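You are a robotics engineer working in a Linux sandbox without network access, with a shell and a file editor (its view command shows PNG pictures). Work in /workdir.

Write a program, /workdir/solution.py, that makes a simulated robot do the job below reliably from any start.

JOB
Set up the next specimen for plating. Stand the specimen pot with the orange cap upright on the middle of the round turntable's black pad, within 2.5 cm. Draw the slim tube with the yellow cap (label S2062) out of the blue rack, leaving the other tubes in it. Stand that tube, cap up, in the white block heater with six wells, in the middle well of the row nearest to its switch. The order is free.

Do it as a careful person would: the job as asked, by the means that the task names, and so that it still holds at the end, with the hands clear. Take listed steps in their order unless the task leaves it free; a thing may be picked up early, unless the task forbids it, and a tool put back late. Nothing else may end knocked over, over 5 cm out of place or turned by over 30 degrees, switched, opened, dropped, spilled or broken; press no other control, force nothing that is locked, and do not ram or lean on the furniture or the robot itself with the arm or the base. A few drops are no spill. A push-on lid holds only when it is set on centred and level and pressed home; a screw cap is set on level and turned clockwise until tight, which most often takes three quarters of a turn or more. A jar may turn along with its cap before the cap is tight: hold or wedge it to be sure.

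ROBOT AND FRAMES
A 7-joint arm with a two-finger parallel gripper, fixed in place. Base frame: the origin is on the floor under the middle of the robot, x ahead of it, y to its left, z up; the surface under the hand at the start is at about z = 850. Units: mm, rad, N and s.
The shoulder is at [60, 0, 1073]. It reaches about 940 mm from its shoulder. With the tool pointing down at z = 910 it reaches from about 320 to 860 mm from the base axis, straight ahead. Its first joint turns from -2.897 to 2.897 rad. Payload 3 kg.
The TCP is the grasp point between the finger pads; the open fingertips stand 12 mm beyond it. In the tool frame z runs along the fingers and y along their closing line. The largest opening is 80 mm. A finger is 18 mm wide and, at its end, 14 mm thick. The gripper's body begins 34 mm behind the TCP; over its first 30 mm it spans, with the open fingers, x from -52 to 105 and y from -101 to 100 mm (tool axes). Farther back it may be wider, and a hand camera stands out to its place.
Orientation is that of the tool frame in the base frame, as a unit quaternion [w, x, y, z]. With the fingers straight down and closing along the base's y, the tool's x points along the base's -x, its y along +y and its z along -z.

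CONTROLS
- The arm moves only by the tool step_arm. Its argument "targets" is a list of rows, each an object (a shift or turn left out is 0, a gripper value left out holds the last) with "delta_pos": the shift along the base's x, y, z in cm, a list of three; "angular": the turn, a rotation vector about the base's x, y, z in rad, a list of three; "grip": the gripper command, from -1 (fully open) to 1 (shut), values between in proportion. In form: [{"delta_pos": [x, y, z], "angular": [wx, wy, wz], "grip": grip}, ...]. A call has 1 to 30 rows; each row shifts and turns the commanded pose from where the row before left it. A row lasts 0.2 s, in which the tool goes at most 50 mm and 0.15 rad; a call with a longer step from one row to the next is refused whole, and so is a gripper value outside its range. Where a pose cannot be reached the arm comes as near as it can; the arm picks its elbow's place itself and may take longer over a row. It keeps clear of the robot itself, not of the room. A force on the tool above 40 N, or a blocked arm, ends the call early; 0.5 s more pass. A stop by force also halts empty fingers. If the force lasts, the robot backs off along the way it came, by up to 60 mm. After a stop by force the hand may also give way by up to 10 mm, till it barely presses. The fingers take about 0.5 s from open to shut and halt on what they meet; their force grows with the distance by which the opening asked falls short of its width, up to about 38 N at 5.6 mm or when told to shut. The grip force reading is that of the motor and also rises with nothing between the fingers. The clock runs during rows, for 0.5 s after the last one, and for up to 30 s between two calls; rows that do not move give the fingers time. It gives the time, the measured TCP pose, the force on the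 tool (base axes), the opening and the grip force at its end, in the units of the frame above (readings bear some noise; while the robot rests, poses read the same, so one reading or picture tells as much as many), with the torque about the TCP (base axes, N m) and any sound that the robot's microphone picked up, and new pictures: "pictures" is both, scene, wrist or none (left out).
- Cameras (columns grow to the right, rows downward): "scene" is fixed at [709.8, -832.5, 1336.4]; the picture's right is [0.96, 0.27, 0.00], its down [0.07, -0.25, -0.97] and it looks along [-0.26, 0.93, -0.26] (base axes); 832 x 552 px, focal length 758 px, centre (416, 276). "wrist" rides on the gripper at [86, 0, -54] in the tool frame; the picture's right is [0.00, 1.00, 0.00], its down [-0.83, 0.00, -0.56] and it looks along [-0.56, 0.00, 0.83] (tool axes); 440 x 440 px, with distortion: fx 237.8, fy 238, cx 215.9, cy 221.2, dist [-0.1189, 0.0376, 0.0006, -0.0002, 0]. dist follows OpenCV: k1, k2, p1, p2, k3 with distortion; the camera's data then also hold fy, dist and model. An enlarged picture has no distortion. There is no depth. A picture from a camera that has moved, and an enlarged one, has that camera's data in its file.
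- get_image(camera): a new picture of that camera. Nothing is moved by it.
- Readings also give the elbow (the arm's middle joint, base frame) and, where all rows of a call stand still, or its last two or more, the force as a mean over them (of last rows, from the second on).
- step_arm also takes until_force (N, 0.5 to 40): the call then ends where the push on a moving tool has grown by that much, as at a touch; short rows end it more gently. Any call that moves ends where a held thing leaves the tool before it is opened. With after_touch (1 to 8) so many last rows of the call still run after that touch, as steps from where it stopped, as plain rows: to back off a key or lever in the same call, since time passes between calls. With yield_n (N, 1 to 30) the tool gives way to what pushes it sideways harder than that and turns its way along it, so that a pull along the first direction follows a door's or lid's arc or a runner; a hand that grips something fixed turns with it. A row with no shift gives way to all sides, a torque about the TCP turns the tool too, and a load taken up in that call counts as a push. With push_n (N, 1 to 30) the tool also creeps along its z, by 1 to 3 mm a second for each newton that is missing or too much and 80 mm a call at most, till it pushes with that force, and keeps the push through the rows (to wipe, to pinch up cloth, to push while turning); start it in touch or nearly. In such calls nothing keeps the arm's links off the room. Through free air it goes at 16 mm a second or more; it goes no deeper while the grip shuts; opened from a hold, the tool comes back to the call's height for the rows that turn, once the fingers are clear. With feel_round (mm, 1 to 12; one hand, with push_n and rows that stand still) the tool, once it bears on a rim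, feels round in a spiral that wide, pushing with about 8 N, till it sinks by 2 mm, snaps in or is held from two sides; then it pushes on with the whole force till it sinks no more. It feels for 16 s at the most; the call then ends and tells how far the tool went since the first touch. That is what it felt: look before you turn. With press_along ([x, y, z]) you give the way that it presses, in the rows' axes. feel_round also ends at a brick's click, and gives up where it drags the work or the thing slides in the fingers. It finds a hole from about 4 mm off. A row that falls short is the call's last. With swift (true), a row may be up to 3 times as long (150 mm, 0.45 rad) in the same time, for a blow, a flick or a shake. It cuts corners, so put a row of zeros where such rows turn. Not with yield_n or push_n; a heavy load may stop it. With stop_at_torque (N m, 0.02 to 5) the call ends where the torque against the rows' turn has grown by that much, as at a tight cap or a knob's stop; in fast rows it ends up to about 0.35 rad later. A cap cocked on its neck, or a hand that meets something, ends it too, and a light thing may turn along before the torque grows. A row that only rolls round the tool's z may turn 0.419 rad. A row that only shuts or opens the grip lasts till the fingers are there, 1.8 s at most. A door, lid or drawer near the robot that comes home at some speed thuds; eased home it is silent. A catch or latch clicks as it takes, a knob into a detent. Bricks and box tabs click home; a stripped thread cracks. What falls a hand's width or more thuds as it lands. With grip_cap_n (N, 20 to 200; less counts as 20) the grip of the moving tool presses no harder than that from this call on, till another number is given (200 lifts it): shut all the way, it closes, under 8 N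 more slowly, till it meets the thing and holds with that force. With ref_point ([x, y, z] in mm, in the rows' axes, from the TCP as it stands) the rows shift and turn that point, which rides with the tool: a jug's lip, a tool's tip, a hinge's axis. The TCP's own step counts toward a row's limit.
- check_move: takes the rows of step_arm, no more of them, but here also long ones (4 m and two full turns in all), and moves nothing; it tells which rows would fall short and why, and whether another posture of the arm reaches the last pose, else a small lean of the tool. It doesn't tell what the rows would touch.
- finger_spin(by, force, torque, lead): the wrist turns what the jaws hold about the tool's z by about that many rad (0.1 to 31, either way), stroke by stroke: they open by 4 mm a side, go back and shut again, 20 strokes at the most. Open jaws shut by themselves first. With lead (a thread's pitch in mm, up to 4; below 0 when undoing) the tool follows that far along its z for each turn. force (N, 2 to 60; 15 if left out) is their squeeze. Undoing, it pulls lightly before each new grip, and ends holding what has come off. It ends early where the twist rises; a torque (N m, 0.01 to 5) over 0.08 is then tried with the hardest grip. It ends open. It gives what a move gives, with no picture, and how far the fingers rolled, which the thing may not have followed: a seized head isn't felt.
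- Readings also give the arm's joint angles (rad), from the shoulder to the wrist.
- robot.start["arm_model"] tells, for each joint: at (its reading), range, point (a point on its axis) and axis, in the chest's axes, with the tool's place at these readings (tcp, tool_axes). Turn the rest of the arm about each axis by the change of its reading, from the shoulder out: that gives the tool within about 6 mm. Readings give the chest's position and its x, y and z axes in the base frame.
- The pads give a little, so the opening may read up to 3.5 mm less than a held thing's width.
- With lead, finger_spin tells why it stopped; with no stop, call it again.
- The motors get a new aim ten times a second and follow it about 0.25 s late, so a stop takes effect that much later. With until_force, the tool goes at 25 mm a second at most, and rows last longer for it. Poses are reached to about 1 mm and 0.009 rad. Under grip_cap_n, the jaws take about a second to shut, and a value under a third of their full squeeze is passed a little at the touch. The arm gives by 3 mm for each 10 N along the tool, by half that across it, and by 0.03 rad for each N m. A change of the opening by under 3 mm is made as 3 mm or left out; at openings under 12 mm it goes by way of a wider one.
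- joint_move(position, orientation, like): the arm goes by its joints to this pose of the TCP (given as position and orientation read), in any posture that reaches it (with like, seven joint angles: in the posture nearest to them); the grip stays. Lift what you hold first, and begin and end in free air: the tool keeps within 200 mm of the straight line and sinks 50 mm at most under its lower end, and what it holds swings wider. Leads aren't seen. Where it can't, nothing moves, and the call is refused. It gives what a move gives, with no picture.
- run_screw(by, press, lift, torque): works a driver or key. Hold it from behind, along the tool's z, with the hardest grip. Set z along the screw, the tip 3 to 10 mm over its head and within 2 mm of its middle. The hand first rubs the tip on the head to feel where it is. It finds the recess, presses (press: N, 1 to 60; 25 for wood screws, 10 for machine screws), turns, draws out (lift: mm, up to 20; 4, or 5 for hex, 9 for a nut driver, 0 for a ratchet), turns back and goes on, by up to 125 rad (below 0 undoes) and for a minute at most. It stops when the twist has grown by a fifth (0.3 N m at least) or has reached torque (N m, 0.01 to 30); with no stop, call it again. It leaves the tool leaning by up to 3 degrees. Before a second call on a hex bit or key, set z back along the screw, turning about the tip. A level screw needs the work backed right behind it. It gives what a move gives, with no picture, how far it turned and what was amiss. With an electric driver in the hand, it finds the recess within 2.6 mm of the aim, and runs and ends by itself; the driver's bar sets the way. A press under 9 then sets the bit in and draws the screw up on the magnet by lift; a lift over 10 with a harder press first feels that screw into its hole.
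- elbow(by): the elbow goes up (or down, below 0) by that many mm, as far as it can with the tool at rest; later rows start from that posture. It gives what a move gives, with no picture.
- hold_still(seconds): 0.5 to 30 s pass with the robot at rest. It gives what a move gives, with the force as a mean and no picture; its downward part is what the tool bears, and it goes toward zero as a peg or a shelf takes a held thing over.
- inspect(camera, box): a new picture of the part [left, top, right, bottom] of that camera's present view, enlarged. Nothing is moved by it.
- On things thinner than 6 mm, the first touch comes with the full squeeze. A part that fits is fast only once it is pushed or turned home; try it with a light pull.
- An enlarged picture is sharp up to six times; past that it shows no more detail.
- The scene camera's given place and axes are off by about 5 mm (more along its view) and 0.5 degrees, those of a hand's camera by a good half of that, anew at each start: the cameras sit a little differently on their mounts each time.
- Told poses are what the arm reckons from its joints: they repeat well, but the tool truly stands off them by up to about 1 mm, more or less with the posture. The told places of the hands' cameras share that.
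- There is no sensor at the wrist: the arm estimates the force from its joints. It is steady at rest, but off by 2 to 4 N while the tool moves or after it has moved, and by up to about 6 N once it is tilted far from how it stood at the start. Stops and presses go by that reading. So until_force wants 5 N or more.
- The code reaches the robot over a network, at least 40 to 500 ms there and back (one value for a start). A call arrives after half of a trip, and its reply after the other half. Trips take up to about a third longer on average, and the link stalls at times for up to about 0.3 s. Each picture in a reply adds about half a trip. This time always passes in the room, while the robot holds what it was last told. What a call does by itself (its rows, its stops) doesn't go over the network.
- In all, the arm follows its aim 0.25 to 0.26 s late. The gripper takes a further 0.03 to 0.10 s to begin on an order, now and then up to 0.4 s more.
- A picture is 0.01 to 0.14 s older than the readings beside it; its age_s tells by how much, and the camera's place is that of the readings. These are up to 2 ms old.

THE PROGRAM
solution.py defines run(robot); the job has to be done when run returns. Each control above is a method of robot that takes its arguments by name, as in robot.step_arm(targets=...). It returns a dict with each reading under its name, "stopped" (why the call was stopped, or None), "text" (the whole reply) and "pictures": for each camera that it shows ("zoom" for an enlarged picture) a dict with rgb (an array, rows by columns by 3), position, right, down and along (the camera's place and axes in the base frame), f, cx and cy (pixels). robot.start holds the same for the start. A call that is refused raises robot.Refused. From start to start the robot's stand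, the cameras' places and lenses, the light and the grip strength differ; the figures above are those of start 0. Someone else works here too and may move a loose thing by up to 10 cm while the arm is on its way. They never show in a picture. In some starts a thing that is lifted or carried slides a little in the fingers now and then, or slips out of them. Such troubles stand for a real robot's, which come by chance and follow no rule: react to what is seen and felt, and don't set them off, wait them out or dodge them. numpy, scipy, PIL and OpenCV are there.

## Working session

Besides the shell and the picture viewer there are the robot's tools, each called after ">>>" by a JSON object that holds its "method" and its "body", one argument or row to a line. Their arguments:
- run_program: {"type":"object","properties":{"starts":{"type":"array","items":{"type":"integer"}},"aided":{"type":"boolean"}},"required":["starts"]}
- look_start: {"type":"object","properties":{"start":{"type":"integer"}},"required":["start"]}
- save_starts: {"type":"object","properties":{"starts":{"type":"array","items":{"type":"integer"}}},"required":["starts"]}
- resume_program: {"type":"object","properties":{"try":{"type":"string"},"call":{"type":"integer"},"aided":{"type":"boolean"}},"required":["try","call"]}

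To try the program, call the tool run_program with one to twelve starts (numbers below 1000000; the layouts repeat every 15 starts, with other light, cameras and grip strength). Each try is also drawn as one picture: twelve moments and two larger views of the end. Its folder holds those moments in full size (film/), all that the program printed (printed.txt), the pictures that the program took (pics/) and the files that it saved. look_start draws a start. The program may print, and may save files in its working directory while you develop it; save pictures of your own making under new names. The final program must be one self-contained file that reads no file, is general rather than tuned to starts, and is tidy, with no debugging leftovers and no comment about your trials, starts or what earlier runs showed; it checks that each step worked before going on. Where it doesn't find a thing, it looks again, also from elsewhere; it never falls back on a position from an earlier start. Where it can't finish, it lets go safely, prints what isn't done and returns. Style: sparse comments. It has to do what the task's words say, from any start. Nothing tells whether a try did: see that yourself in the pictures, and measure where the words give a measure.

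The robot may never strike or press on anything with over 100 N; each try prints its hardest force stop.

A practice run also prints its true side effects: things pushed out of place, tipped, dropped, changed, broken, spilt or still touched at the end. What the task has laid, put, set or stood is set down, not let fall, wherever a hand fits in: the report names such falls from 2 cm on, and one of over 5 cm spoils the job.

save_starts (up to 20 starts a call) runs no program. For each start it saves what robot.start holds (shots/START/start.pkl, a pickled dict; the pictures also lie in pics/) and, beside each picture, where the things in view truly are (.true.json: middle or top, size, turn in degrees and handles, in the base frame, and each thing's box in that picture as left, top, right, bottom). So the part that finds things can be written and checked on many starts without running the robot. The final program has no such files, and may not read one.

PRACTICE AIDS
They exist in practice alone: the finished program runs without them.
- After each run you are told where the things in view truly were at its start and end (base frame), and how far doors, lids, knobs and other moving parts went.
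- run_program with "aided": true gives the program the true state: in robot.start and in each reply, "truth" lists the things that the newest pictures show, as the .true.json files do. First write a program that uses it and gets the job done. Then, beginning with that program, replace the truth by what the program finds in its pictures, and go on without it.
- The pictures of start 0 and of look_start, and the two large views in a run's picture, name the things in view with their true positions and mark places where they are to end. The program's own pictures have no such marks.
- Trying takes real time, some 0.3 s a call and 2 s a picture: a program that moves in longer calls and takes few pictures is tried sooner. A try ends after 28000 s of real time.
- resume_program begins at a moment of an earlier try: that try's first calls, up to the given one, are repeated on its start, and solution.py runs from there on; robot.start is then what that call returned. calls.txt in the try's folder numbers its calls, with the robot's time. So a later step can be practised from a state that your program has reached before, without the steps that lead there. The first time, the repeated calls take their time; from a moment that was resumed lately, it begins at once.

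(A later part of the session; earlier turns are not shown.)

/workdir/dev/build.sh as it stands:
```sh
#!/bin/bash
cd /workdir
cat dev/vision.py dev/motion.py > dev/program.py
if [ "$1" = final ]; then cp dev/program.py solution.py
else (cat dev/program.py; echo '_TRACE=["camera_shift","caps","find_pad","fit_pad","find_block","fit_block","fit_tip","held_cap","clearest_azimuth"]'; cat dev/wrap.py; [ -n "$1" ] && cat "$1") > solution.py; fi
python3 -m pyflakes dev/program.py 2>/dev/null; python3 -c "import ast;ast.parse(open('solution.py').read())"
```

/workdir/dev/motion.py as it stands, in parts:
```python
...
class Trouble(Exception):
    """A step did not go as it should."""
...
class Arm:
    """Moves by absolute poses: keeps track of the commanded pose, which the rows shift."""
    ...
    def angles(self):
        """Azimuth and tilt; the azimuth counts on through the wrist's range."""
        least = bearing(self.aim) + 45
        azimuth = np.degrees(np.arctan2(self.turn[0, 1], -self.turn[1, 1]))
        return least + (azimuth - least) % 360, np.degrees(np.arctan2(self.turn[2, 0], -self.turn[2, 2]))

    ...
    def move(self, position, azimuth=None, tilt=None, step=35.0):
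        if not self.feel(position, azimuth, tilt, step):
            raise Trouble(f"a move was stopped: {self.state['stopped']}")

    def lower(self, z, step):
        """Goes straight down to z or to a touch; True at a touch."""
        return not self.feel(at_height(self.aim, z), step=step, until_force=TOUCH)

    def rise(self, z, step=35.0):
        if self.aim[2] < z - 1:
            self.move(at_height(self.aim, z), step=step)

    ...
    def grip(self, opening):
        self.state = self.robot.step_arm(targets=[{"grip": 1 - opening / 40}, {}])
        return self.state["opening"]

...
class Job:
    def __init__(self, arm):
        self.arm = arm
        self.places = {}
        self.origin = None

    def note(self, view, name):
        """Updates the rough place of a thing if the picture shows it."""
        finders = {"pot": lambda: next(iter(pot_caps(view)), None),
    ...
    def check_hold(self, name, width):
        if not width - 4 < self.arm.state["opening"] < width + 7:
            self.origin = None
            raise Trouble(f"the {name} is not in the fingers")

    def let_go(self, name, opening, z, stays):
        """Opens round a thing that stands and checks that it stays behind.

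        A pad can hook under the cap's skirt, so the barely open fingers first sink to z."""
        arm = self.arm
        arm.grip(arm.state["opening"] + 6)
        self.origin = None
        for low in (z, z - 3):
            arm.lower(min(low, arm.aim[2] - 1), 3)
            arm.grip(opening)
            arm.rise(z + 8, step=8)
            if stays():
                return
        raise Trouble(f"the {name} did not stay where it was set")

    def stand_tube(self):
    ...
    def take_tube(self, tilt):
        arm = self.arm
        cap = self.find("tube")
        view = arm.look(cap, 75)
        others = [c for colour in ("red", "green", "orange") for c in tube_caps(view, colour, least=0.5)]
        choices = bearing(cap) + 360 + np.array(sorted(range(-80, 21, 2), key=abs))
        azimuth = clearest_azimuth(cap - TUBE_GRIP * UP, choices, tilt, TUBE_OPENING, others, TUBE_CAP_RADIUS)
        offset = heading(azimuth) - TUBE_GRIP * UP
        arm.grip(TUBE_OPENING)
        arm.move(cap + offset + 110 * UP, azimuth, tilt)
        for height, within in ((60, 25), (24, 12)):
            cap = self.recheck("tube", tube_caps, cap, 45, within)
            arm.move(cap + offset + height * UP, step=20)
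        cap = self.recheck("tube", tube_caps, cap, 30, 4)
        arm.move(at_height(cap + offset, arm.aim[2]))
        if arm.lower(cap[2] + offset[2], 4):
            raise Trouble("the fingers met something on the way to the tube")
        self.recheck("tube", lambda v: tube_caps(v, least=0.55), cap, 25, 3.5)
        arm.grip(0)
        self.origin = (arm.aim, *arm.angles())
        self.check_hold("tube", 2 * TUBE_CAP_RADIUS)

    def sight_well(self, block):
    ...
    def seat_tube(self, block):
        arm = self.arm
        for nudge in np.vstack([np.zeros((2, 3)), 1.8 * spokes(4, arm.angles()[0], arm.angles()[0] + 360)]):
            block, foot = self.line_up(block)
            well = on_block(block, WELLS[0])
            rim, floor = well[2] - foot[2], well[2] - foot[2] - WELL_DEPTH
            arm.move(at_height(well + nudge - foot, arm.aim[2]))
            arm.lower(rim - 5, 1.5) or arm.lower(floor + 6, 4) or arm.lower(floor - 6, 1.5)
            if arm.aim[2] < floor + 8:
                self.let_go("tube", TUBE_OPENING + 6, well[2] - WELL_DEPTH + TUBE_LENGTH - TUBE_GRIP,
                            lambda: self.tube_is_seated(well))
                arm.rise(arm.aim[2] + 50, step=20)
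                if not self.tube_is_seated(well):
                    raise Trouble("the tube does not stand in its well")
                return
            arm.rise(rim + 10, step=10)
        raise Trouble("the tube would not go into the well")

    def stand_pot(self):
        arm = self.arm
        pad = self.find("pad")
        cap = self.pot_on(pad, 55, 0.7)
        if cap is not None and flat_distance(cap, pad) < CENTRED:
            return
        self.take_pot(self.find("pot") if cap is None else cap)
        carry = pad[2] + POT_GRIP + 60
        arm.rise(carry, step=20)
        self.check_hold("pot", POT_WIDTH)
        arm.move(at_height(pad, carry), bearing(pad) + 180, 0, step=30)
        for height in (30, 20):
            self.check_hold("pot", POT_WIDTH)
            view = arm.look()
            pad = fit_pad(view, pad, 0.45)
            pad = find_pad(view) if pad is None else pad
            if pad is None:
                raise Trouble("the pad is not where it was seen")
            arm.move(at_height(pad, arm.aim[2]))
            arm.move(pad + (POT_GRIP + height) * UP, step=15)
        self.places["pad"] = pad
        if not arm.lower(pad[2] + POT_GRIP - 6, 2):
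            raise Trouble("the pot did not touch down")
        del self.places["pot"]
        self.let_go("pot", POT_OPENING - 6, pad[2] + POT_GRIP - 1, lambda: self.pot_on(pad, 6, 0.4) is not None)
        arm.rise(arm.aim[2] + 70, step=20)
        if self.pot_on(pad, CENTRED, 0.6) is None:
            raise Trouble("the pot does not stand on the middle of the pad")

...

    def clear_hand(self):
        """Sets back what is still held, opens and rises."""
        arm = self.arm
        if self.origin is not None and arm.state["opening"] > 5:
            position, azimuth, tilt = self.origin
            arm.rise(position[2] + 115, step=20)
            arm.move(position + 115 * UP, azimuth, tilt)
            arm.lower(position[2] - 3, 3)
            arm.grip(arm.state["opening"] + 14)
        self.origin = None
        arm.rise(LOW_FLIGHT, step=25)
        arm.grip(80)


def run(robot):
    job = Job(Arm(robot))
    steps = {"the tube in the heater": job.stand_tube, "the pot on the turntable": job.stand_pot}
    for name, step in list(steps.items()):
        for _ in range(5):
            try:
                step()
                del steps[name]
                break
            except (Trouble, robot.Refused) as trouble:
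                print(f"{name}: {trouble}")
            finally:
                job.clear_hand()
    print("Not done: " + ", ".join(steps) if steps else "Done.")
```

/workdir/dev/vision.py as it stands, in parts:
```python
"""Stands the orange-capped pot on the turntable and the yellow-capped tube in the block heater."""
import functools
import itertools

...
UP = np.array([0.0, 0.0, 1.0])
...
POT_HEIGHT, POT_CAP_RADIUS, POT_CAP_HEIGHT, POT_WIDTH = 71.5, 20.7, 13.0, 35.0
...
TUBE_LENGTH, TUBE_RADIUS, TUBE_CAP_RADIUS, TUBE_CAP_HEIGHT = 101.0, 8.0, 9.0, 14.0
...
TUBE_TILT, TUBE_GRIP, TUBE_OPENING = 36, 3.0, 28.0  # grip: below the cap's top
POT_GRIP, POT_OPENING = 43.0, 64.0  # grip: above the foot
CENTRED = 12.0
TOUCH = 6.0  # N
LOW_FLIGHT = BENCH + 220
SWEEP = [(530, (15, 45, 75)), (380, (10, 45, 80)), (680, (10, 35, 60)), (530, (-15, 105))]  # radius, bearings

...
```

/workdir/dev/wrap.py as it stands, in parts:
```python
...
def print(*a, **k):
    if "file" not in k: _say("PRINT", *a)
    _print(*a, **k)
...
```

```bash
cd /workdir && python3 - <<'EOF'
s=open('dev/motion.py').read()
s=s.replace('''        self.origin = None

    def note(''','''        self.origin = None
        self.grips = 0

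    def note(''')
s=s.replace('''    def let_go(self, name, opening, z, stays):
        """Opens round a thing that stands and checks that it stays behind.

        A pad can hook under the cap's skirt, so the barely open fingers first sink to z."""
        arm = self.arm
        arm.grip(arm.state["opening"] + 6)
        self.origin = None
        for low in (z, z - 3):
            arm.lower(min(low, arm.aim[2] - 1), 3)
            arm.grip(opening)
            arm.rise(z + 8, step=8)
            if stays():
                return
        raise Trouble(f"the {name} did not stay where it was set")
''','''    def take_hold(self, name, width):
        self.arm.grip(0)
        self.origin = (self.arm.aim, *self.arm.angles())
        self.grips += 1
        self.check_hold(name, width)

    def let_go(self, opening, z, stays=lambda: True):
        """Opens round a thing that stands and checks that it stays behind.

        A pad can hook under the cap's skirt, so the barely open fingers first sink to z."""
        arm = self.arm
        arm.grip(arm.state["opening"] + 6)
        self.origin = None
        for low, wide in ((z, opening), (z - 3, 80)):
            arm.lower(min(low, arm.aim[2] - 1), 3)
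            arm.grip(wide)
            arm.rise(z + 8, step=8)
            if stays():
                return
        raise Trouble("it did not stay where it was set")
''')
s=s.replace('''        arm.grip(0)
        self.origin = (arm.aim, *arm.angles())
        self.check_hold("tube", 2 * TUBE_CAP_RADIUS)
''','''        self.take_hold("tube", 2 * TUBE_CAP_RADIUS)
''')
s=s.replace('''        arm.grip(0)
        self.origin = (arm.aim, *arm.angles())
        self.check_hold("pot", POT_WIDTH)
''','''        self.take_hold("pot", POT_WIDTH)
''')
s=s.replace('self.let_go("tube", TUBE_OPENING + 6,','self.let_go(TUBE_OPENING + 6,').replace('self.let_go("pot", POT_OPENING - 6,','self.let_go(POT_OPENING - 6,')
i=s.index('    def clear_hand(self):')
s=s[:i]+'''    def clear_hand(self):
        """Sets what is still held back where it came from, or else down where it is; then rises and opens."""
        arm = self.arm
        if self.origin is not None and arm.state["opening"] > 5:
            position, azimuth, tilt = self.origin
            with contextlib.suppress(Trouble):
                arm.rise(position[2] + 115, step=20)
                arm.move(position + 115 * UP, azimuth, tilt)
            with contextlib.suppress(Trouble):
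                arm.lower(position[2] - 8, 3)
            self.let_go(arm.state["opening"] * 1.6, position[2] - 1)
        self.origin = None
        arm.rise(LOW_FLIGHT, step=25)
        if arm.state["opening"] < 75:
            arm.grip(80)

    def attempt(self, name, step):
        """Runs a step and frees the hand after it; False where that went wrong."""
        done = True
        for part in (step, self.clear_hand):
            try:
                part()
            except (Trouble, self.arm.robot.Refused) as trouble:
                print(f"{name}: {trouble}")
                done = False
        return done


def run(robot):
    """Goes round the two steps until a look at each finds it done."""
    job = Job(Arm(robot))
    steps = {"the tube in the heater": job.stand_tube, "the pot on the turntable": job.stand_pot}
    for _ in range(ROUNDS):
        grips = job.grips
        undone = [name for name, step in steps.items() if not job.attempt(name, step)]
        if not undone and job.grips == grips:
            break
    print("Not done: " + ", ".join(undone) if undone else "Done.")
'''
open('dev/motion.py','w').write(s)
s=open('dev/vision.py').read()
s=s.replace("import functools\n","import contextlib\nimport functools\n")
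s=s.replace("CENTRED = 12.0\n","CENTRED = 12.0\nROUNDS = 6\n")
s=s.replace("SWEEP = [(530, (15, 45, 75)), (380, (10, 45, 80)), (680, (10, 35, 60)), (530, (-15, 105))]  # radius, bearings",
"SWEEP = [(580, (15, 45, 75)), (700, (10, 35, 60)), (400, (10, 45, 80)), (530, (-15, 105))]  # radius, bearings")
open('dev/vision.py','w').write(s)
EOF
dev/build.sh && grep -n "grip(80)\|TUBE_OPENING" dev/motion.py
```

```text
278:        azimuth = clearest_azimuth(cap - TUBE_GRIP * UP, choices, tilt, TUBE_OPENING, others, TUBE_CAP_RADIUS)
280:        arm.grip(TUBE_OPENING)
334:                self.let_go(TUBE_OPENING + 6, well[2] - WELL_DEPTH + TUBE_LENGTH - TUBE_GRIP,
410:            arm.grip(80)
```

>>> {"method": "run_program", "body": {
  "starts": [300,301,302,303,304,305,306,307,308,309,310,311]
}}

```text
start 300: the program ran to its end; ended at 123 s after 87 calls; force stops 0; side effects: none; picture: runs/013_start300/film.png
truly, at the start (base frame, mm): specimen pot middle [414.0, 131.0, 884.0], turned 135.0 degrees; turntable's pad top [658.0, 177.0, 882.0], turned 135.0 degrees; sample tube middle [329.0, 524.0, 903.0], turned -32.0 degrees; block heater's middle front well top [629.0, 488.0, 900.0], turned 135.0 degrees; pot cap middle [520.0, 25.0, 915.0], turned 135.0 degrees; pot cap middle [414.0, 131.0, 915.0], turned 135.0 degrees; specimen pot middle [520.0, 25.0, 884.0], turned 135.0 degrees; wire loop middle [749.0, 73.0, 960.0], turned 135.0 degrees; turntable disc middle [658.0, 177.0, 877.0], turned to 0.0 degrees (shut 0.0, open 360.0); plate turntable middle [658.0, 177.0, 860.0], turned -45.0 degrees; wire loop middle [780.0, 42.0, 960.0], turned 135.0 degrees; petri dish lid middle [559.0, 276.0, 861.0], turned -45.0 degrees; blood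 agar dish middle [559.0, 276.0, 857.0], turned -45.0 degrees; loop stand middle [760.0, 53.0, 872.0], turned -45.0 degrees; petri dish lid middle [474.0, 354.0, 861.0], turned -20.0 degrees; chocolate agar dish middle [474.0, 354.0, 857.0], turned -20.0 degrees
truly, at the end (base frame, mm): specimen pot middle [657.0, 177.0, 916.0], turned 130.0 degrees; turntable's pad top [658.0, 177.0, 882.0], turned 135.0 degrees; sample tube middle [629.0, 488.0, 949.0], turned 10.0 degrees; block heater's middle front well top [629.0, 488.0, 900.0], turned 135.0 degrees; pot cap middle [657.0, 177.0, 947.0], turned 130.0 degrees; wire loop middle [749.0, 73.0, 960.0], turned 135.0 degrees; turntable disc middle [658.0, 177.0, 877.0], turned to -0.0 degrees (shut 0.0, open 360.0); wire loop middle [780.0, 42.0, 960.0], turned 135.0 degrees; pot cap middle [520.0, 25.0, 915.0], turned 135.0 degrees; plate turntable middle [658.0, 177.0, 860.0], turned -45.0 degrees; steriliser switch middle [732.0, 279.0, 897.0], turned to 0.0 degrees (shut 0.0, open 90.0); petri dish lid middle [559.0, 276.0, 861.0], turned -45.0 degrees; specimen pot middle [520.0, 25.0, 884.0], turned 135.0 degrees; blood agar dish middle [559.0, 276.0, 857.0], turned -45.0 degrees; loop stand middle [760.0, 53.0, 872.0], turned -45.0 degrees; loop steriliser middle [778.0, 311.0, 936.0], turned -45.0 degrees
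truly, parts that move: turntable disc turns from 0 (shut) to 360 (open) degrees: 0 at the start, 0 to 0 on the way, -0 at the end; steriliser switch turns from 0 (shut) to 90 (open) degrees: 0 at the start, 0 to 0 on the way, 0 at the end; block heater switch turns from 0 (shut) to 90 (open) degrees: 0 at the start, 0 to 0 on the way, 0 at the end; mixer cup slides from 0 (shut) to 4 (open) mm: -0 at the start, -0 to -0 on the way, -0 at the end; vortex mixer switch turns from 0 (shut) to 90 (open) degrees: 0 at the start, 0 to 0 on the way, 0 at the end
Done.

start 301: the program ran to its end; ended at 125 s after 85 calls; force stops 0; side effects: none; picture: runs/013_start301/film.png
truly, at the start (base frame, mm): specimen pot middle [484.0, 272.0, 884.0], turned 135.0 degrees; turntable's pad top [728.0, 318.0, 882.0], turned 135.0 degrees; sample tube middle [400.0, 665.0, 903.0], turned -32.0 degrees; block heater's middle front well top [700.0, 629.0, 900.0], turned 135.0 degrees; pot cap middle [484.0, 272.0, 915.0], turned 135.0 degrees; tube cap middle [400.0, 614.0, 948.0], turned -54.0 degrees; pot cap middle [590.0, 166.0, 915.0], turned 135.0 degrees; tube cap middle [450.0, 614.0, 948.0], turned -21.0 degrees; tube cap middle [374.0, 640.0, 948.0], turned -65.0 degrees; specimen pot middle [590.0, 166.0, 884.0], turned 135.0 degrees; sample tube middle [400.0, 614.0, 903.0], turned -54.0 degrees; petri dish lid middle [544.0, 495.0, 861.0], turned -20.0 degrees; chocolate agar dish middle [544.0, 495.0, 857.0], turned -20.0 degrees; sample tube middle [450.0, 614.0, 903.0], turned -21.0 degrees; tube cap middle [400.0, 665.0, 948.0], turned -32.0 degrees; sample tube middle [374.0, 640.0, 903.0], turned -65.0 degrees
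truly, at the end (base frame, mm): specimen pot middle [727.0, 321.0, 916.0], turned 134.0 degrees; turntable's pad top [728.0, 318.0, 882.0], turned 135.0 degrees; sample tube middle [701.0, 630.0, 949.0], turned 14.0 degrees; block heater's middle front well top [700.0, 629.0, 900.0], turned 135.0 degrees; pot cap middle [727.0, 321.0, 947.0], turned 134.0 degrees; wire loop middle [820.0, 215.0, 960.0], turned 135.0 degrees; turntable disc middle [728.0, 318.0, 877.0], turned to 0.3 degrees (shut 0.0, open 360.0); wire loop middle [851.0, 183.0, 960.0], turned 135.0 degrees; pot cap middle [590.0, 166.0, 915.0], turned 135.0 degrees; plate turntable middle [728.0, 318.0, 860.0], turned -45.0 degrees; steriliser switch middle [803.0, 421.0, 897.0], turned to 0.0 degrees (shut 0.0, open 90.0); petri dish lid middle [629.0, 417.0, 861.0], turned -45.0 degrees; specimen pot middle [590.0, 166.0, 884.0], turned 135.0 degrees; blood agar dish middle [629.0, 417.0, 857.0], turned -45.0 degrees; loop stand middle [831.0, 194.0, 872.0], turned -45.0 degrees; loop steriliser middle [849.0, 453.0, 936.0], turned -45.0 degrees
truly, parts that move: block heater switch turns from 0 (shut) to 90 (open) degrees: 0 at the start, 0 to 0 on the way, 0 at the end; mixer cup slides from 0 (shut) to 4 (open) mm: -0 at the start, -0 to -0 on the way, -0 at the end; steriliser switch turns from 0 (shut) to 90 (open) degrees: 0 at the start, 0 to 0 on the way, 0 at the end; vortex mixer switch turns from 0 (shut) to 90 (open) degrees: 0 at the start, 0 to 0 on the way, 0 at the end; turntable disc turns from 0 (shut) to 360 (open) degrees: 0 at the start, 0 to 0.3 on the way, 0.3 at the end
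Done.

start 302: the program ran to its end; ended at 101 s after 87 calls; force stops 0; side effects: none; picture: runs/013_start302/film.png
truly, at the start (base frame, mm): specimen pot middle [520.0, 237.0, 884.0], turned 135.0 degrees; turntable's pad top [764.0, 283.0, 882.0], turned 135.0 degrees; sample tube middle [435.0, 630.0, 903.0], turned -32.0 degrees; block heater's middle front well top [735.0, 594.0, 900.0], turned 135.0 degrees; pot cap middle [626.0, 131.0, 915.0], turned 135.0 degrees; specimen pot middle [626.0, 131.0, 884.0], turned 135.0 degrees; pot cap middle [520.0, 237.0, 915.0], turned 135.0 degrees
truly, at the end (base frame, mm): specimen pot middle [764.0, 285.0, 916.0], turned 130.0 degrees; turntable's pad top [764.0, 283.0, 882.0], turned 135.0 degrees; sample tube middle [736.0, 594.0, 949.0], turned 10.0 degrees; block heater's middle front well top [735.0, 594.0, 900.0], turned 135.0 degrees; pot cap middle [764.0, 285.0, 947.0], turned 130.0 degrees; wire loop middle [855.0, 179.0, 960.0], turned 135.0 degrees; turntable disc middle [764.0, 283.0, 877.0], turned to -0.0 degrees (shut 0.0, open 360.0); wire loop middle [886.0, 148.0, 960.0], turned 135.0 degrees; pot cap middle [626.0, 131.0, 915.0], turned 135.0 degrees; plate turntable middle [764.0, 283.0, 860.0], turned -45.0 degrees; steriliser switch middle [838.0, 385.0, 897.0], turned to 0.0 degrees (shut 0.0, open 90.0); petri dish lid middle [665.0, 382.0, 861.0], turned -45.0 degrees; specimen pot middle [626.0, 131.0, 884.0], turned 135.0 degrees; blood agar dish middle [665.0, 382.0, 857.0], turned -45.0 degrees; loop stand middle [866.0, 159.0, 872.0], turned -45.0 degrees; loop steriliser middle [884.0, 417.0, 936.0], turned -45.0 degrees
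truly, parts that move: turntable disc turns from 0 (shut) to 360 (open) degrees: 0 at the start, 0 to 0 on the way, -0 at the end; block heater switch turns from 0 (shut) to 90 (open) degrees: 0 at the start, 0 to 0 on the way, 0 at the end; mixer cup slides from 0 (shut) to 4 (open) mm: -0 at the start, -0 to -0 on the way, -0 at the end; steriliser switch turns from 0 (shut) to 90 (open) degrees: 0 at the start, 0 to 0 on the way, 0 at the end; vortex mixer switch turns from 0 (shut) to 90 (open) degrees: 0 at the start, 0 to 0 on the way, 0 at the end
Done.

start 303: the program ran to its end; ended at 111 s after 85 calls; force stops 0; side effects: none; picture: runs/013_start303/film.png
truly, at the start (base frame, mm): specimen pot middle [449.0, 166.0, 884.0], turned 135.0 degrees; turntable's pad top [693.0, 212.0, 882.0], turned 135.0 degrees; sample tube middle [364.0, 559.0, 903.0], turned -32.0 degrees; block heater's middle front well top [665.0, 523.0, 900.0], turned 135.0 degrees; tube cap middle [364.0, 508.0, 948.0], turned -54.0 degrees; tube cap middle [339.0, 534.0, 948.0], turned -65.0 degrees; tube cap middle [415.0, 508.0, 948.0], turned -21.0 degrees; tube cap middle [364.0, 559.0, 948.0], turned -32.0 degrees; sample tube middle [364.0, 508.0, 903.0], turned -54.0 degrees; tube cap middle [339.0, 585.0, 948.0], turned -43.0 degrees; sample tube middle [339.0, 534.0, 903.0], turned -65.0 degrees; sample tube middle [415.0, 508.0, 903.0], turned -21.0 degrees; blue tube rack middle [364.0, 534.0, 875.0], turned -45.0 degrees; sample tube middle [339.0, 585.0, 903.0], turned -43.0 degrees; pot cap middle [449.0, 166.0, 915.0], turned 135.0 degrees; petri dish lid middle [509.0, 389.0, 861.0], turned -20.0 degrees
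truly, at the end (base frame, mm): specimen pot middle [694.0, 212.0, 916.0], turned 130.0 degrees; turntable's pad top [693.0, 212.0, 882.0], turned 135.0 degrees; sample tube middle [665.0, 524.0, 949.0], turned 9.0 degrees; block heater's middle front well top [665.0, 523.0, 900.0], turned 135.0 degrees; pot cap middle [694.0, 212.0, 947.0], turned 130.0 degrees; wire loop middle [784.0, 108.0, 960.0], turned 135.0 degrees; turntable disc middle [693.0, 212.0, 877.0], turned to 0.3 degrees (shut 0.0, open 360.0); wire loop middle [816.0, 77.0, 960.0], turned 135.0 degrees; pot cap middle [555.0, 60.0, 915.0], turned 135.0 degrees; plate turntable middle [693.0, 212.0, 860.0], turned -45.0 degrees; steriliser switch middle [767.0, 315.0, 897.0], turned to 0.0 degrees (shut 0.0, open 90.0); petri dish lid middle [594.0, 311.0, 861.0], turned -45.0 degrees; specimen pot middle [555.0, 60.0, 884.0], turned 135.0 degrees; blood agar dish middle [594.0, 311.0, 857.0], turned -45.0 degrees; loop stand middle [795.0, 88.0, 872.0], turned -45.0 degrees; loop steriliser middle [813.0, 346.0, 936.0], turned -45.0 degrees
truly, parts that move: block heater switch turns from 0 (shut) to 90 (open) degrees: 0 at the start, 0 to 0 on the way, 0 at the end; mixer cup slides from 0 (shut) to 4 (open) mm: -0 at the start, -0 to -0 on the way, -0 at the end; vortex mixer switch turns from 0 (shut) to 90 (open) degrees: 0 at the start, 0 to 0 on the way, 0 at the end; steriliser switch turns from 0 (shut) to 90 (open) degrees: 0 at the start, 0 to 0 on the way, 0 at the end; turntable disc turns from 0 (shut) to 360 (open) degrees: 0 at the start, 0 to 0.3 on the way, 0.3 at the end
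Done.

start 304: the program ran to its end; ended at 105 s after 88 calls; force stops 0; side effects: none; picture: runs/013_start304/film.png
truly, at the start (base frame, mm): specimen pot middle [449.0, 237.0, 884.0], turned 135.0 degrees; turntable's pad top [693.0, 283.0, 882.0], turned 135.0 degrees; sample tube middle [364.0, 630.0, 903.0], turned -32.0 degrees; block heater's middle front well top [665.0, 594.0, 900.0], turned 135.0 degrees; tube cap middle [364.0, 579.0, 948.0], turned -54.0 degrees; tube cap middle [339.0, 605.0, 948.0], turned -65.0 degrees; sample tube middle [364.0, 579.0, 903.0], turned -54.0 degrees; sample tube middle [339.0, 605.0, 903.0], turned -65.0 degrees; tube cap middle [415.0, 579.0, 948.0], turned -21.0 degrees; tube cap middle [364.0, 630.0, 948.0], turned -32.0 degrees; tube cap middle [339.0, 655.0, 948.0], turned -43.0 degrees; pot cap middle [449.0, 237.0, 915.0], turned 135.0 degrees; sample tube middle [415.0, 579.0, 903.0], turned -21.0 degrees; blue tube rack middle [364.0, 605.0, 875.0], turned -45.0 degrees; sample tube middle [339.0, 655.0, 903.0], turned -43.0 degrees
truly, at the end (base frame, mm): specimen pot middle [694.0, 283.0, 916.0], turned 129.0 degrees; turntable's pad top [693.0, 283.0, 882.0], turned 135.0 degrees; sample tube middle [664.0, 595.0, 949.0], turned 12.0 degrees; block heater's middle front well top [665.0, 594.0, 900.0], turned 135.0 degrees; pot cap middle [694.0, 283.0, 947.0], turned 129.0 degrees; wire loop middle [784.0, 179.0, 960.0], turned 135.0 degrees; turntable disc middle [693.0, 283.0, 877.0], turned to 0.2 degrees (shut 0.0, open 360.0); wire loop middle [816.0, 148.0, 960.0], turned 135.0 degrees; pot cap middle [555.0, 131.0, 915.0], turned 135.0 degrees; plate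 turntable middle [693.0, 283.0, 860.0], turned -45.0 degrees; steriliser switch middle [767.0, 385.0, 897.0], turned to 0.0 degrees (shut 0.0, open 90.0); petri dish lid middle [594.0, 382.0, 861.0], turned -45.0 degrees; specimen pot middle [555.0, 131.0, 884.0], turned 135.0 degrees; blood agar dish middle [594.0, 382.0, 857.0], turned -45.0 degrees; loop stand middle [795.0, 159.0, 872.0], turned -45.0 degrees; loop steriliser middle [813.0, 417.0, 936.0], turned -45.0 degrees
truly, parts that move: vortex mixer switch turns from 0 (shut) to 90 (open) degrees: 0 at the start, 0 to 0 on the way, 0 at the end; block heater switch turns from 0 (shut) to 90 (open) degrees: 0 at the start, 0 to 0 on the way, 0 at the end; mixer cup slides from 0 (shut) to 4 (open) mm: -0 at the start, -0 to -0 on the way, -0 at the end; steriliser switch turns from 0 (shut) to 90 (open) degrees: 0 at the start, 0 to 0 on the way, 0 at the end; turntable disc turns from 0 (shut) to 360 (open) degrees: 0 at the start, 0 to 0.2 on the way, 0.2 at the end
Done.

start 305: the program ran to its end; ended at 109 s after 87 calls; force stops 0; side effects: none; picture: runs/013_start305/film.png
truly, at the start (base frame, mm): specimen pot middle [378.0, 166.0, 884.0], turned 135.0 degrees; turntable's pad top [622.0, 212.0, 882.0], turned 135.0 degrees; sample tube middle [293.0, 559.0, 903.0], turned -32.0 degrees; block heater's middle front well top [594.0, 523.0, 900.0], turned 135.0 degrees; tube cap middle [268.0, 534.0, 948.0], turned -65.0 degrees; tube cap middle [293.0, 508.0, 948.0], turned -54.0 degrees; tube cap middle [268.0, 585.0, 948.0], turned -43.0 degrees; tube cap middle [293.0, 559.0, 948.0], turned -32.0 degrees; sample tube middle [268.0, 534.0, 903.0], turned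 -65.0 degrees; tube cap middle [344.0, 508.0, 948.0], turned -21.0 degrees; sample tube middle [293.0, 508.0, 903.0], turned -54.0 degrees; sample tube middle [268.0, 585.0, 903.0], turned -43.0 degrees; blue tube rack middle [293.0, 534.0, 875.0], turned -45.0 degrees; sample tube middle [344.0, 508.0, 903.0], turned -21.0 degrees; white tube rack middle [159.0, 668.0, 875.0], turned -45.0 degrees
truly, at the end (base frame, mm): specimen pot middle [623.0, 212.0, 916.0], turned 129.0 degrees; turntable's pad top [622.0, 212.0, 882.0], turned 135.0 degrees; sample tube middle [594.0, 523.0, 949.0], turned 13.0 degrees; block heater's middle front well top [594.0, 523.0, 900.0], turned 135.0 degrees; pot cap middle [623.0, 212.0, 947.0], turned 129.0 degrees; wire loop middle [714.0, 108.0, 960.0], turned 135.0 degrees; turntable disc middle [622.0, 212.0, 877.0], turned to -0.1 degrees (shut 0.0, open 360.0); wire loop middle [745.0, 77.0, 960.0], turned 135.0 degrees; pot cap middle [484.0, 60.0, 915.0], turned 135.0 degrees; plate turntable middle [622.0, 212.0, 860.0], turned -45.0 degrees; steriliser switch middle [697.0, 315.0, 897.0], turned to 0.0 degrees (shut 0.0, open 90.0); petri dish lid middle [523.0, 311.0, 861.0], turned -45.0 degrees; specimen pot middle [484.0, 60.0, 884.0], turned 135.0 degrees; blood agar dish middle [523.0, 311.0, 857.0], turned -45.0 degrees; loop stand middle [725.0, 88.0, 872.0], turned -45.0 degrees; loop steriliser middle [742.0, 346.0, 936.0], turned -45.0 degrees
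truly, parts that move: vortex mixer switch turns from 0 (shut) to 90 (open) degrees: 0 at the start, 0 to 0 on the way, 0 at the end; block heater switch turns from 0 (shut) to 90 (open) degrees: 0 at the start, 0 to 0 on the way, 0 at the end; mixer cup slides from 0 (shut) to 4 (open) mm: -0 at the start, -0 to -0 on the way, -0 at the end; steriliser switch turns from 0 (shut) to 90 (open) degrees: 0 at the start, 0 to 0 on the way, 0 at the end; turntable disc turns from 0 (shut) to 360 (open) degrees: 0 at the start, -0.1 to 0 on the way, -0.1 at the end
Done.

start 306: the program ran to its end; ended at 109 s after 87 calls; force stops 0; side effects: none; picture: runs/013_start306/film.png
truly, at the start (base frame, mm): specimen pot middle [484.0, 131.0, 884.0], turned 135.0 degrees; turntable's pad top [728.0, 177.0, 882.0], turned 135.0 degrees; sample tube middle [400.0, 524.0, 903.0], turned -32.0 degrees; block heater's middle front well top [700.0, 488.0, 900.0], turned 135.0 degrees; pot cap middle [590.0, 25.0, 915.0], turned 135.0 degrees; pot cap middle [484.0, 131.0, 915.0], turned 135.0 degrees; specimen pot middle [590.0, 25.0, 884.0], turned 135.0 degrees; wire loop middle [820.0, 73.0, 960.0], turned 135.0 degrees; wire loop middle [851.0, 42.0, 960.0], turned 135.0 degrees; turntable disc middle [728.0, 177.0, 877.0], turned to 0.0 degrees (shut 0.0, open 360.0); plate turntable middle [728.0, 177.0, 860.0], turned -45.0 degrees; petri dish lid middle [629.0, 276.0, 861.0], turned -45.0 degrees; loop stand middle [831.0, 53.0, 872.0], turned -45.0 degrees
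truly, at the end (base frame, mm): specimen pot middle [729.0, 177.0, 916.0], turned 133.0 degrees; turntable's pad top [728.0, 177.0, 882.0], turned 134.0 degrees; sample tube middle [700.0, 488.0, 949.0], turned 6.0 degrees; block heater's middle front well top [700.0, 488.0, 900.0], turned 135.0 degrees; pot cap middle [729.0, 177.0, 947.0], turned 133.0 degrees; wire loop middle [820.0, 73.0, 960.0], turned 135.0 degrees; turntable disc middle [728.0, 177.0, 877.0], turned to -0.7 degrees (shut 0.0, open 360.0); wire loop middle [851.0, 42.0, 960.0], turned 135.0 degrees; pot cap middle [590.0, 25.0, 915.0], turned 135.0 degrees; plate turntable middle [728.0, 177.0, 860.0], turned -45.0 degrees; steriliser switch middle [803.0, 279.0, 897.0], turned to 0.0 degrees (shut 0.0, open 90.0); petri dish lid middle [629.0, 276.0, 861.0], turned -45.0 degrees; specimen pot middle [590.0, 25.0, 884.0], turned 135.0 degrees; blood agar dish middle [629.0, 276.0, 857.0], turned -45.0 degrees; loop stand middle [831.0, 53.0, 872.0], turned -45.0 degrees; loop steriliser middle [849.0, 311.0, 936.0], turned -45.0 degrees
truly, parts that move: turntable disc turns from 0 (shut) to 360 (open) degrees: 0 at the start, -0.7 to 0.2 on the way, -0.7 at the end; steriliser switch turns from 0 (shut) to 90 (open) degrees: 0 at the start, 0 to 0 on the way, 0 at the end; block heater switch turns from 0 (shut) to 90 (open) degrees: 0 at the start, 0 to 0 on the way, 0 at the end; mixer cup slides from 0 (shut) to 4 (open) mm: -0 at the start, -0 to -0 on the way, -0 at the end; vortex mixer switch turns from 0 (shut) to 90 (open) degrees: 0 at the start, 0 to 0 on the way, 0 at the end
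Done.

start 307: the program ran to its end; ended at 130 s after 87 calls; force stops 0; side effects: none; picture: runs/013_start307/film.png
truly, at the start (base frame, mm): specimen pot middle [414.0, 131.0, 884.0], turned 135.0 degrees; turntable's pad top [658.0, 177.0, 882.0], turned 135.0 degrees; sample tube middle [329.0, 524.0, 903.0], turned -32.0 degrees; block heater's middle front well top [629.0, 488.0, 900.0], turned 135.0 degrees; pot cap middle [414.0, 131.0, 915.0], turned 135.0 degrees; tube cap middle [329.0, 473.0, 948.0], turned -54.0 degrees; tube cap middle [380.0, 473.0, 948.0], turned -21.0 degrees; pot cap middle [520.0, 25.0, 915.0], turned 135.0 degrees; petri dish lid middle [474.0, 354.0, 861.0], turned -20.0 degrees; tube cap middle [303.0, 499.0, 948.0], turned -65.0 degrees; chocolate agar dish middle [474.0, 354.0, 857.0], turned -20.0 degrees; specimen pot middle [520.0, 25.0, 884.0], turned 135.0 degrees; sample tube middle [329.0, 473.0, 903.0], turned -54.0 degrees; petri dish lid middle [559.0, 276.0, 861.0], turned -45.0 degrees; sample tube middle [380.0, 473.0, 903.0], turned -21.0 degrees; blood agar dish middle [559.0, 276.0, 857.0], turned -45.0 degrees
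truly, at the end (base frame, mm): specimen pot middle [658.0, 176.0, 916.0], turned 131.0 degrees; turntable's pad top [658.0, 177.0, 882.0], turned 135.0 degrees; sample tube middle [630.0, 488.0, 949.0], turned 10.0 degrees; block heater's middle front well top [629.0, 488.0, 900.0], turned 135.0 degrees; pot cap middle [658.0, 176.0, 947.0], turned 131.0 degrees; wire loop middle [749.0, 73.0, 960.0], turned 135.0 degrees; turntable disc middle [658.0, 177.0, 877.0], turned to -0.4 degrees (shut 0.0, open 360.0); wire loop middle [780.0, 42.0, 960.0], turned 135.0 degrees; pot cap middle [520.0, 25.0, 915.0], turned 135.0 degrees; plate turntable middle [658.0, 177.0, 860.0], turned -45.0 degrees; steriliser switch middle [732.0, 279.0, 897.0], turned to 0.0 degrees (shut 0.0, open 90.0); petri dish lid middle [559.0, 276.0, 861.0], turned -45.0 degrees; specimen pot middle [520.0, 25.0, 884.0], turned 135.0 degrees; blood agar dish middle [559.0, 276.0, 857.0], turned -45.0 degrees; loop stand middle [760.0, 53.0, 872.0], turned -45.0 degrees; loop steriliser middle [778.0, 311.0, 936.0], turned -45.0 degrees
truly, parts that move: block heater switch turns from 0 (shut) to 90 (open) degrees: 0 at the start, 0 to 0 on the way, 0 at the end; mixer cup slides from 0 (shut) to 4 (open) mm: -0 at the start, -0 to -0 on the way, -0 at the end; vortex mixer switch turns from 0 (shut) to 90 (open) degrees: 0 at the start, 0 to 0 on the way, 0 at the end; steriliser switch turns from 0 (shut) to 90 (open) degrees: 0 at the start, 0 to 0 on the way, 0 at the end; turntable disc turns from 0 (shut) to 360 (open) degrees: 0 at the start, -0.4 to 0 on the way, -0.4 at the end
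Done.

start 308: the program ran to its end; ended at 139 s after 87 calls; force stops 0; side effects: none; picture: runs/013_start308/film.png
truly, at the start (base frame, mm): specimen pot middle [484.0, 272.0, 884.0], turned 135.0 degrees; turntable's pad top [728.0, 318.0, 882.0], turned 135.0 degrees; sample tube middle [400.0, 665.0, 903.0], turned -32.0 degrees; block heater's middle front well top [700.0, 629.0, 900.0], turned 135.0 degrees; pot cap middle [590.0, 166.0, 915.0], turned 135.0 degrees; specimen pot middle [590.0, 166.0, 884.0], turned 135.0 degrees; pot cap middle [484.0, 272.0, 915.0], turned 135.0 degrees
truly, at the end (base frame, mm): specimen pot middle [729.0, 318.0, 916.0], turned 129.0 degrees; turntable's pad top [728.0, 318.0, 882.0], turned 135.0 degrees; sample tube middle [700.0, 630.0, 949.0], turned 14.0 degrees; block heater's middle front well top [700.0, 629.0, 900.0], turned 135.0 degrees; pot cap middle [729.0, 318.0, 947.0], turned 129.0 degrees; wire loop middle [820.0, 215.0, 960.0], turned 135.0 degrees; turntable disc middle [728.0, 318.0, 877.0], turned to -0.1 degrees (shut 0.0, open 360.0); wire loop middle [851.0, 183.0, 960.0], turned 135.0 degrees; pot cap middle [590.0, 166.0, 915.0], turned 135.0 degrees; plate turntable middle [728.0, 318.0, 860.0], turned -45.0 degrees; steriliser switch middle [803.0, 421.0, 897.0], turned to 0.0 degrees (shut 0.0, open 90.0); petri dish lid middle [629.0, 417.0, 861.0], turned -45.0 degrees; specimen pot middle [590.0, 166.0, 884.0], turned 135.0 degrees; blood agar dish middle [629.0, 417.0, 857.0], turned -45.0 degrees; loop stand middle [831.0, 194.0, 872.0], turned -45.0 degrees; loop steriliser middle [849.0, 453.0, 936.0], turned -45.0 degrees
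truly, parts that move: turntable disc turns from 0 (shut) to 360 (open) degrees: 0 at the start, -0.1 to 0 on the way, -0.1 at the end; block heater switch turns from 0 (shut) to 90 (open) degrees: 0 at the start, 0 to 0 on the way, 0 at the end; mixer cup slides from 0 (shut) to 4 (open) mm: -0 at the start, -0 to -0 on the way, -0 at the end; vortex mixer switch turns from 0 (shut) to 90 (open) degrees: 0 at the start, 0 to 0 on the way, 0 at the end; steriliser switch turns from 0 (shut) to 90 (open) degrees: 0 at the start, 0 to 0 on the way, 0 at the end
Done.

start 309: the program ran to its end; ended at 106 s after 85 calls; force stops 0; side effects: none; picture: runs/013_start309/film.png
truly, at the start (base frame, mm): specimen pot middle [520.0, 237.0, 884.0], turned 135.0 degrees; turntable's pad top [764.0, 283.0, 882.0], turned 135.0 degrees; sample tube middle [435.0, 630.0, 903.0], turned -32.0 degrees; block heater's middle front well top [735.0, 594.0, 900.0], turned 135.0 degrees; pot cap middle [520.0, 237.0, 915.0], turned 135.0 degrees; tube cap middle [435.0, 579.0, 948.0], turned -54.0 degrees; tube cap middle [409.0, 605.0, 948.0], turned -65.0 degrees; tube cap middle [486.0, 579.0, 948.0], turned -21.0 degrees; pot cap middle [626.0, 131.0, 915.0], turned 135.0 degrees; sample tube middle [435.0, 579.0, 903.0], turned -54.0 degrees; sample tube middle [409.0, 605.0, 903.0], turned -65.0 degrees
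truly, at the end (base frame, mm): specimen pot middle [764.0, 282.0, 916.0], turned 130.0 degrees; turntable's pad top [764.0, 283.0, 882.0], turned 135.0 degrees; sample tube middle [736.0, 595.0, 949.0], turned 10.0 degrees; block heater's middle front well top [735.0, 594.0, 900.0], turned 135.0 degrees; pot cap middle [764.0, 282.0, 947.0], turned 130.0 degrees; wire loop middle [855.0, 179.0, 960.0], turned 135.0 degrees; turntable disc middle [764.0, 283.0, 877.0], turned to 0.4 degrees (shut 0.0, open 360.0); wire loop middle [886.0, 148.0, 960.0], turned 135.0 degrees; pot cap middle [626.0, 131.0, 915.0], turned 135.0 degrees; plate turntable middle [764.0, 283.0, 860.0], turned -45.0 degrees; steriliser switch middle [838.0, 385.0, 897.0], turned to 0.0 degrees (shut 0.0, open 90.0); petri dish lid middle [665.0, 382.0, 861.0], turned -45.0 degrees; specimen pot middle [626.0, 131.0, 884.0], turned 135.0 degrees; blood agar dish middle [665.0, 382.0, 857.0], turned -45.0 degrees; loop stand middle [866.0, 159.0, 872.0], turned -45.0 degrees; loop steriliser middle [884.0, 417.0, 936.0], turned -45.0 degrees
truly, parts that move: block heater switch turns from 0 (shut) to 90 (open) degrees: 0 at the start, 0 to 0 on the way, 0 at the end; mixer cup slides from 0 (shut) to 4 (open) mm: -0 at the start, -0 to -0 on the way, -0 at the end; vortex mixer switch turns from 0 (shut) to 90 (open) degrees: 0 at the start, 0 to 0 on the way, 0 at the end; steriliser switch turns from 0 (shut) to 90 (open) degrees: 0 at the start, 0 to 0 on the way, 0 at the end; turntable disc turns from 0 (shut) to 360 (open) degrees: 0 at the start, 0 to 0.4 on the way, 0.4 at the end
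Done.

start 310: the program ran to its end; ended at 108 s after 87 calls; force stops 0; side effects: none; picture: runs/013_start310/film.png
truly, at the start (base frame, mm): specimen pot middle [449.0, 166.0, 884.0], turned 135.0 degrees; turntable's pad top [693.0, 212.0, 882.0], turned 135.0 degrees; sample tube middle [364.0, 559.0, 903.0], turned -32.0 degrees; block heater's middle front well top [665.0, 523.0, 900.0], turned 135.0 degrees; tube cap middle [339.0, 534.0, 948.0], turned -65.0 degrees; tube cap middle [339.0, 585.0, 948.0], turned -43.0 degrees; tube cap middle [364.0, 508.0, 948.0], turned -54.0 degrees; tube cap middle [364.0, 559.0, 948.0], turned -32.0 degrees; sample tube middle [339.0, 534.0, 903.0], turned -65.0 degrees; sample tube middle [339.0, 585.0, 903.0], turned -43.0 degrees; sample tube middle [364.0, 508.0, 903.0], turned -54.0 degrees; white tube rack middle [230.0, 668.0, 875.0], turned -45.0 degrees; tube cap middle [415.0, 508.0, 948.0], turned -21.0 degrees; blue tube rack middle [364.0, 534.0, 875.0], turned -45.0 degrees; sample tube middle [415.0, 508.0, 903.0], turned -21.0 degrees; vortex mixer switch middle [457.0, 643.0, 901.0], turned to 0.0 degrees (shut 0.0, open 90.0)
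truly, at the end (base frame, mm): specimen pot middle [693.0, 213.0, 916.0], turned 130.0 degrees; turntable's pad top [693.0, 212.0, 882.0], turned 135.0 degrees; sample tube middle [665.0, 523.0, 949.0], turned 9.0 degrees; block heater's middle front well top [665.0, 523.0, 900.0], turned 135.0 degrees; pot cap middle [693.0, 213.0, 947.0], turned 130.0 degrees; wire loop middle [784.0, 108.0, 960.0], turned 135.0 degrees; turntable disc middle [693.0, 212.0, 877.0], turned to 0.5 degrees (shut 0.0, open 360.0); wire loop middle [816.0, 77.0, 960.0], turned 135.0 degrees; pot cap middle [555.0, 60.0, 915.0], turned 135.0 degrees; plate turntable middle [693.0, 212.0, 860.0], turned -45.0 degrees; steriliser switch middle [767.0, 315.0, 897.0], turned to 0.0 degrees (shut 0.0, open 90.0); petri dish lid middle [594.0, 311.0, 861.0], turned -45.0 degrees; specimen pot middle [555.0, 60.0, 884.0], turned 135.0 degrees; blood agar dish middle [594.0, 311.0, 857.0], turned -45.0 degrees; loop stand middle [795.0, 88.0, 872.0], turned -45.0 degrees; loop steriliser middle [813.0, 346.0, 936.0], turned -45.0 degrees
truly, parts that move: vortex mixer switch turns from 0 (shut) to 90 (open) degrees: 0 at the start, 0 to 0 on the way, 0 at the end; block heater switch turns from 0 (shut) to 90 (open) degrees: 0 at the start, 0 to 0 on the way, 0 at the end; mixer cup slides from 0 (shut) to 4 (open) mm: -0 at the start, -0 to -0 on the way, -0 at the end; steriliser switch turns from 0 (shut) to 90 (open) degrees: 0 at the start, 0 to 0 on the way, 0 at the end; turntable disc turns from 0 (shut) to 360 (open) degrees: 0 at the start, 0 to 0.5 on the way, 0.5 at the end
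Done.

start 311: the program ran to its end; ended at 96 s after 85 calls; force stops 0; side effects: none; picture: runs/013_start311/film.png
truly, at the start (base frame, mm): specimen pot middle [449.0, 237.0, 884.0], turned 135.0 degrees; turntable's pad top [693.0, 283.0, 882.0], turned 135.0 degrees; sample tube middle [364.0, 630.0, 903.0], turned -32.0 degrees; block heater's middle front well top [665.0, 594.0, 900.0], turned 135.0 degrees; pot cap middle [449.0, 237.0, 915.0], turned 135.0 degrees; pot cap middle [555.0, 131.0, 915.0], turned 135.0 degrees; specimen pot middle [555.0, 131.0, 884.0], turned 135.0 degrees; petri dish lid middle [594.0, 382.0, 861.0], turned -45.0 degrees; blood agar dish middle [594.0, 382.0, 857.0], turned -45.0 degrees; petri dish lid middle [509.0, 460.0, 861.0], turned -20.0 degrees; chocolate agar dish middle [509.0, 460.0, 857.0], turned -20.0 degrees; turntable disc middle [693.0, 283.0, 877.0], turned to 0.0 degrees (shut 0.0, open 360.0); tube cap middle [415.0, 579.0, 948.0], turned -21.0 degrees; tube cap middle [364.0, 579.0, 948.0], turned -54.0 degrees; plate turntable middle [693.0, 283.0, 860.0], turned -45.0 degrees; wire loop middle [784.0, 179.0, 960.0], turned 135.0 degrees
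truly, at the end (base frame, mm): specimen pot middle [692.0, 282.0, 916.0], turned 129.0 degrees; turntable's pad top [693.0, 283.0, 882.0], turned 135.0 degrees; sample tube middle [664.0, 594.0, 949.0], turned 12.0 degrees; block heater's middle front well top [665.0, 594.0, 900.0], turned 135.0 degrees; pot cap middle [692.0, 282.0, 947.0], turned 129.0 degrees; wire loop middle [784.0, 179.0, 960.0], turned 135.0 degrees; turntable disc middle [693.0, 283.0, 877.0], turned to -0.4 degrees (shut 0.0, open 360.0); wire loop middle [816.0, 148.0, 960.0], turned 135.0 degrees; pot cap middle [555.0, 131.0, 915.0], turned 135.0 degrees; plate turntable middle [693.0, 283.0, 860.0], turned -45.0 degrees; steriliser switch middle [767.0, 385.0, 897.0], turned to 0.0 degrees (shut 0.0, open 90.0); petri dish lid middle [594.0, 382.0, 861.0], turned -45.0 degrees; specimen pot middle [555.0, 131.0, 884.0], turned 135.0 degrees; blood agar dish middle [594.0, 382.0, 857.0], turned -45.0 degrees; loop stand middle [795.0, 159.0, 872.0], turned -45.0 degrees; loop steriliser middle [813.0, 417.0, 936.0], turned -45.0 degrees
truly, parts that move: turntable disc turns from 0 (shut) to 360 (open) degrees: 0 at the start, -0.4 to 0 on the way, -0.4 at the end; block heater switch turns from 0 (shut) to 90 (open) degrees: 0 at the start, 0 to 0 on the way, 0 at the end; mixer cup slides from 0 (shut) to 4 (open) mm: -0 at the start, -0 to -0 on the way, -0 at the end; steriliser switch turns from 0 (shut) to 90 (open) degrees: 0 at the start, 0 to 0 on the way, 0 at the end; vortex mixer switch turns from 0 (shut) to 90 (open) degrees: 0 at the start, 0 to 0 on the way, 0 at the end
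Done.
```

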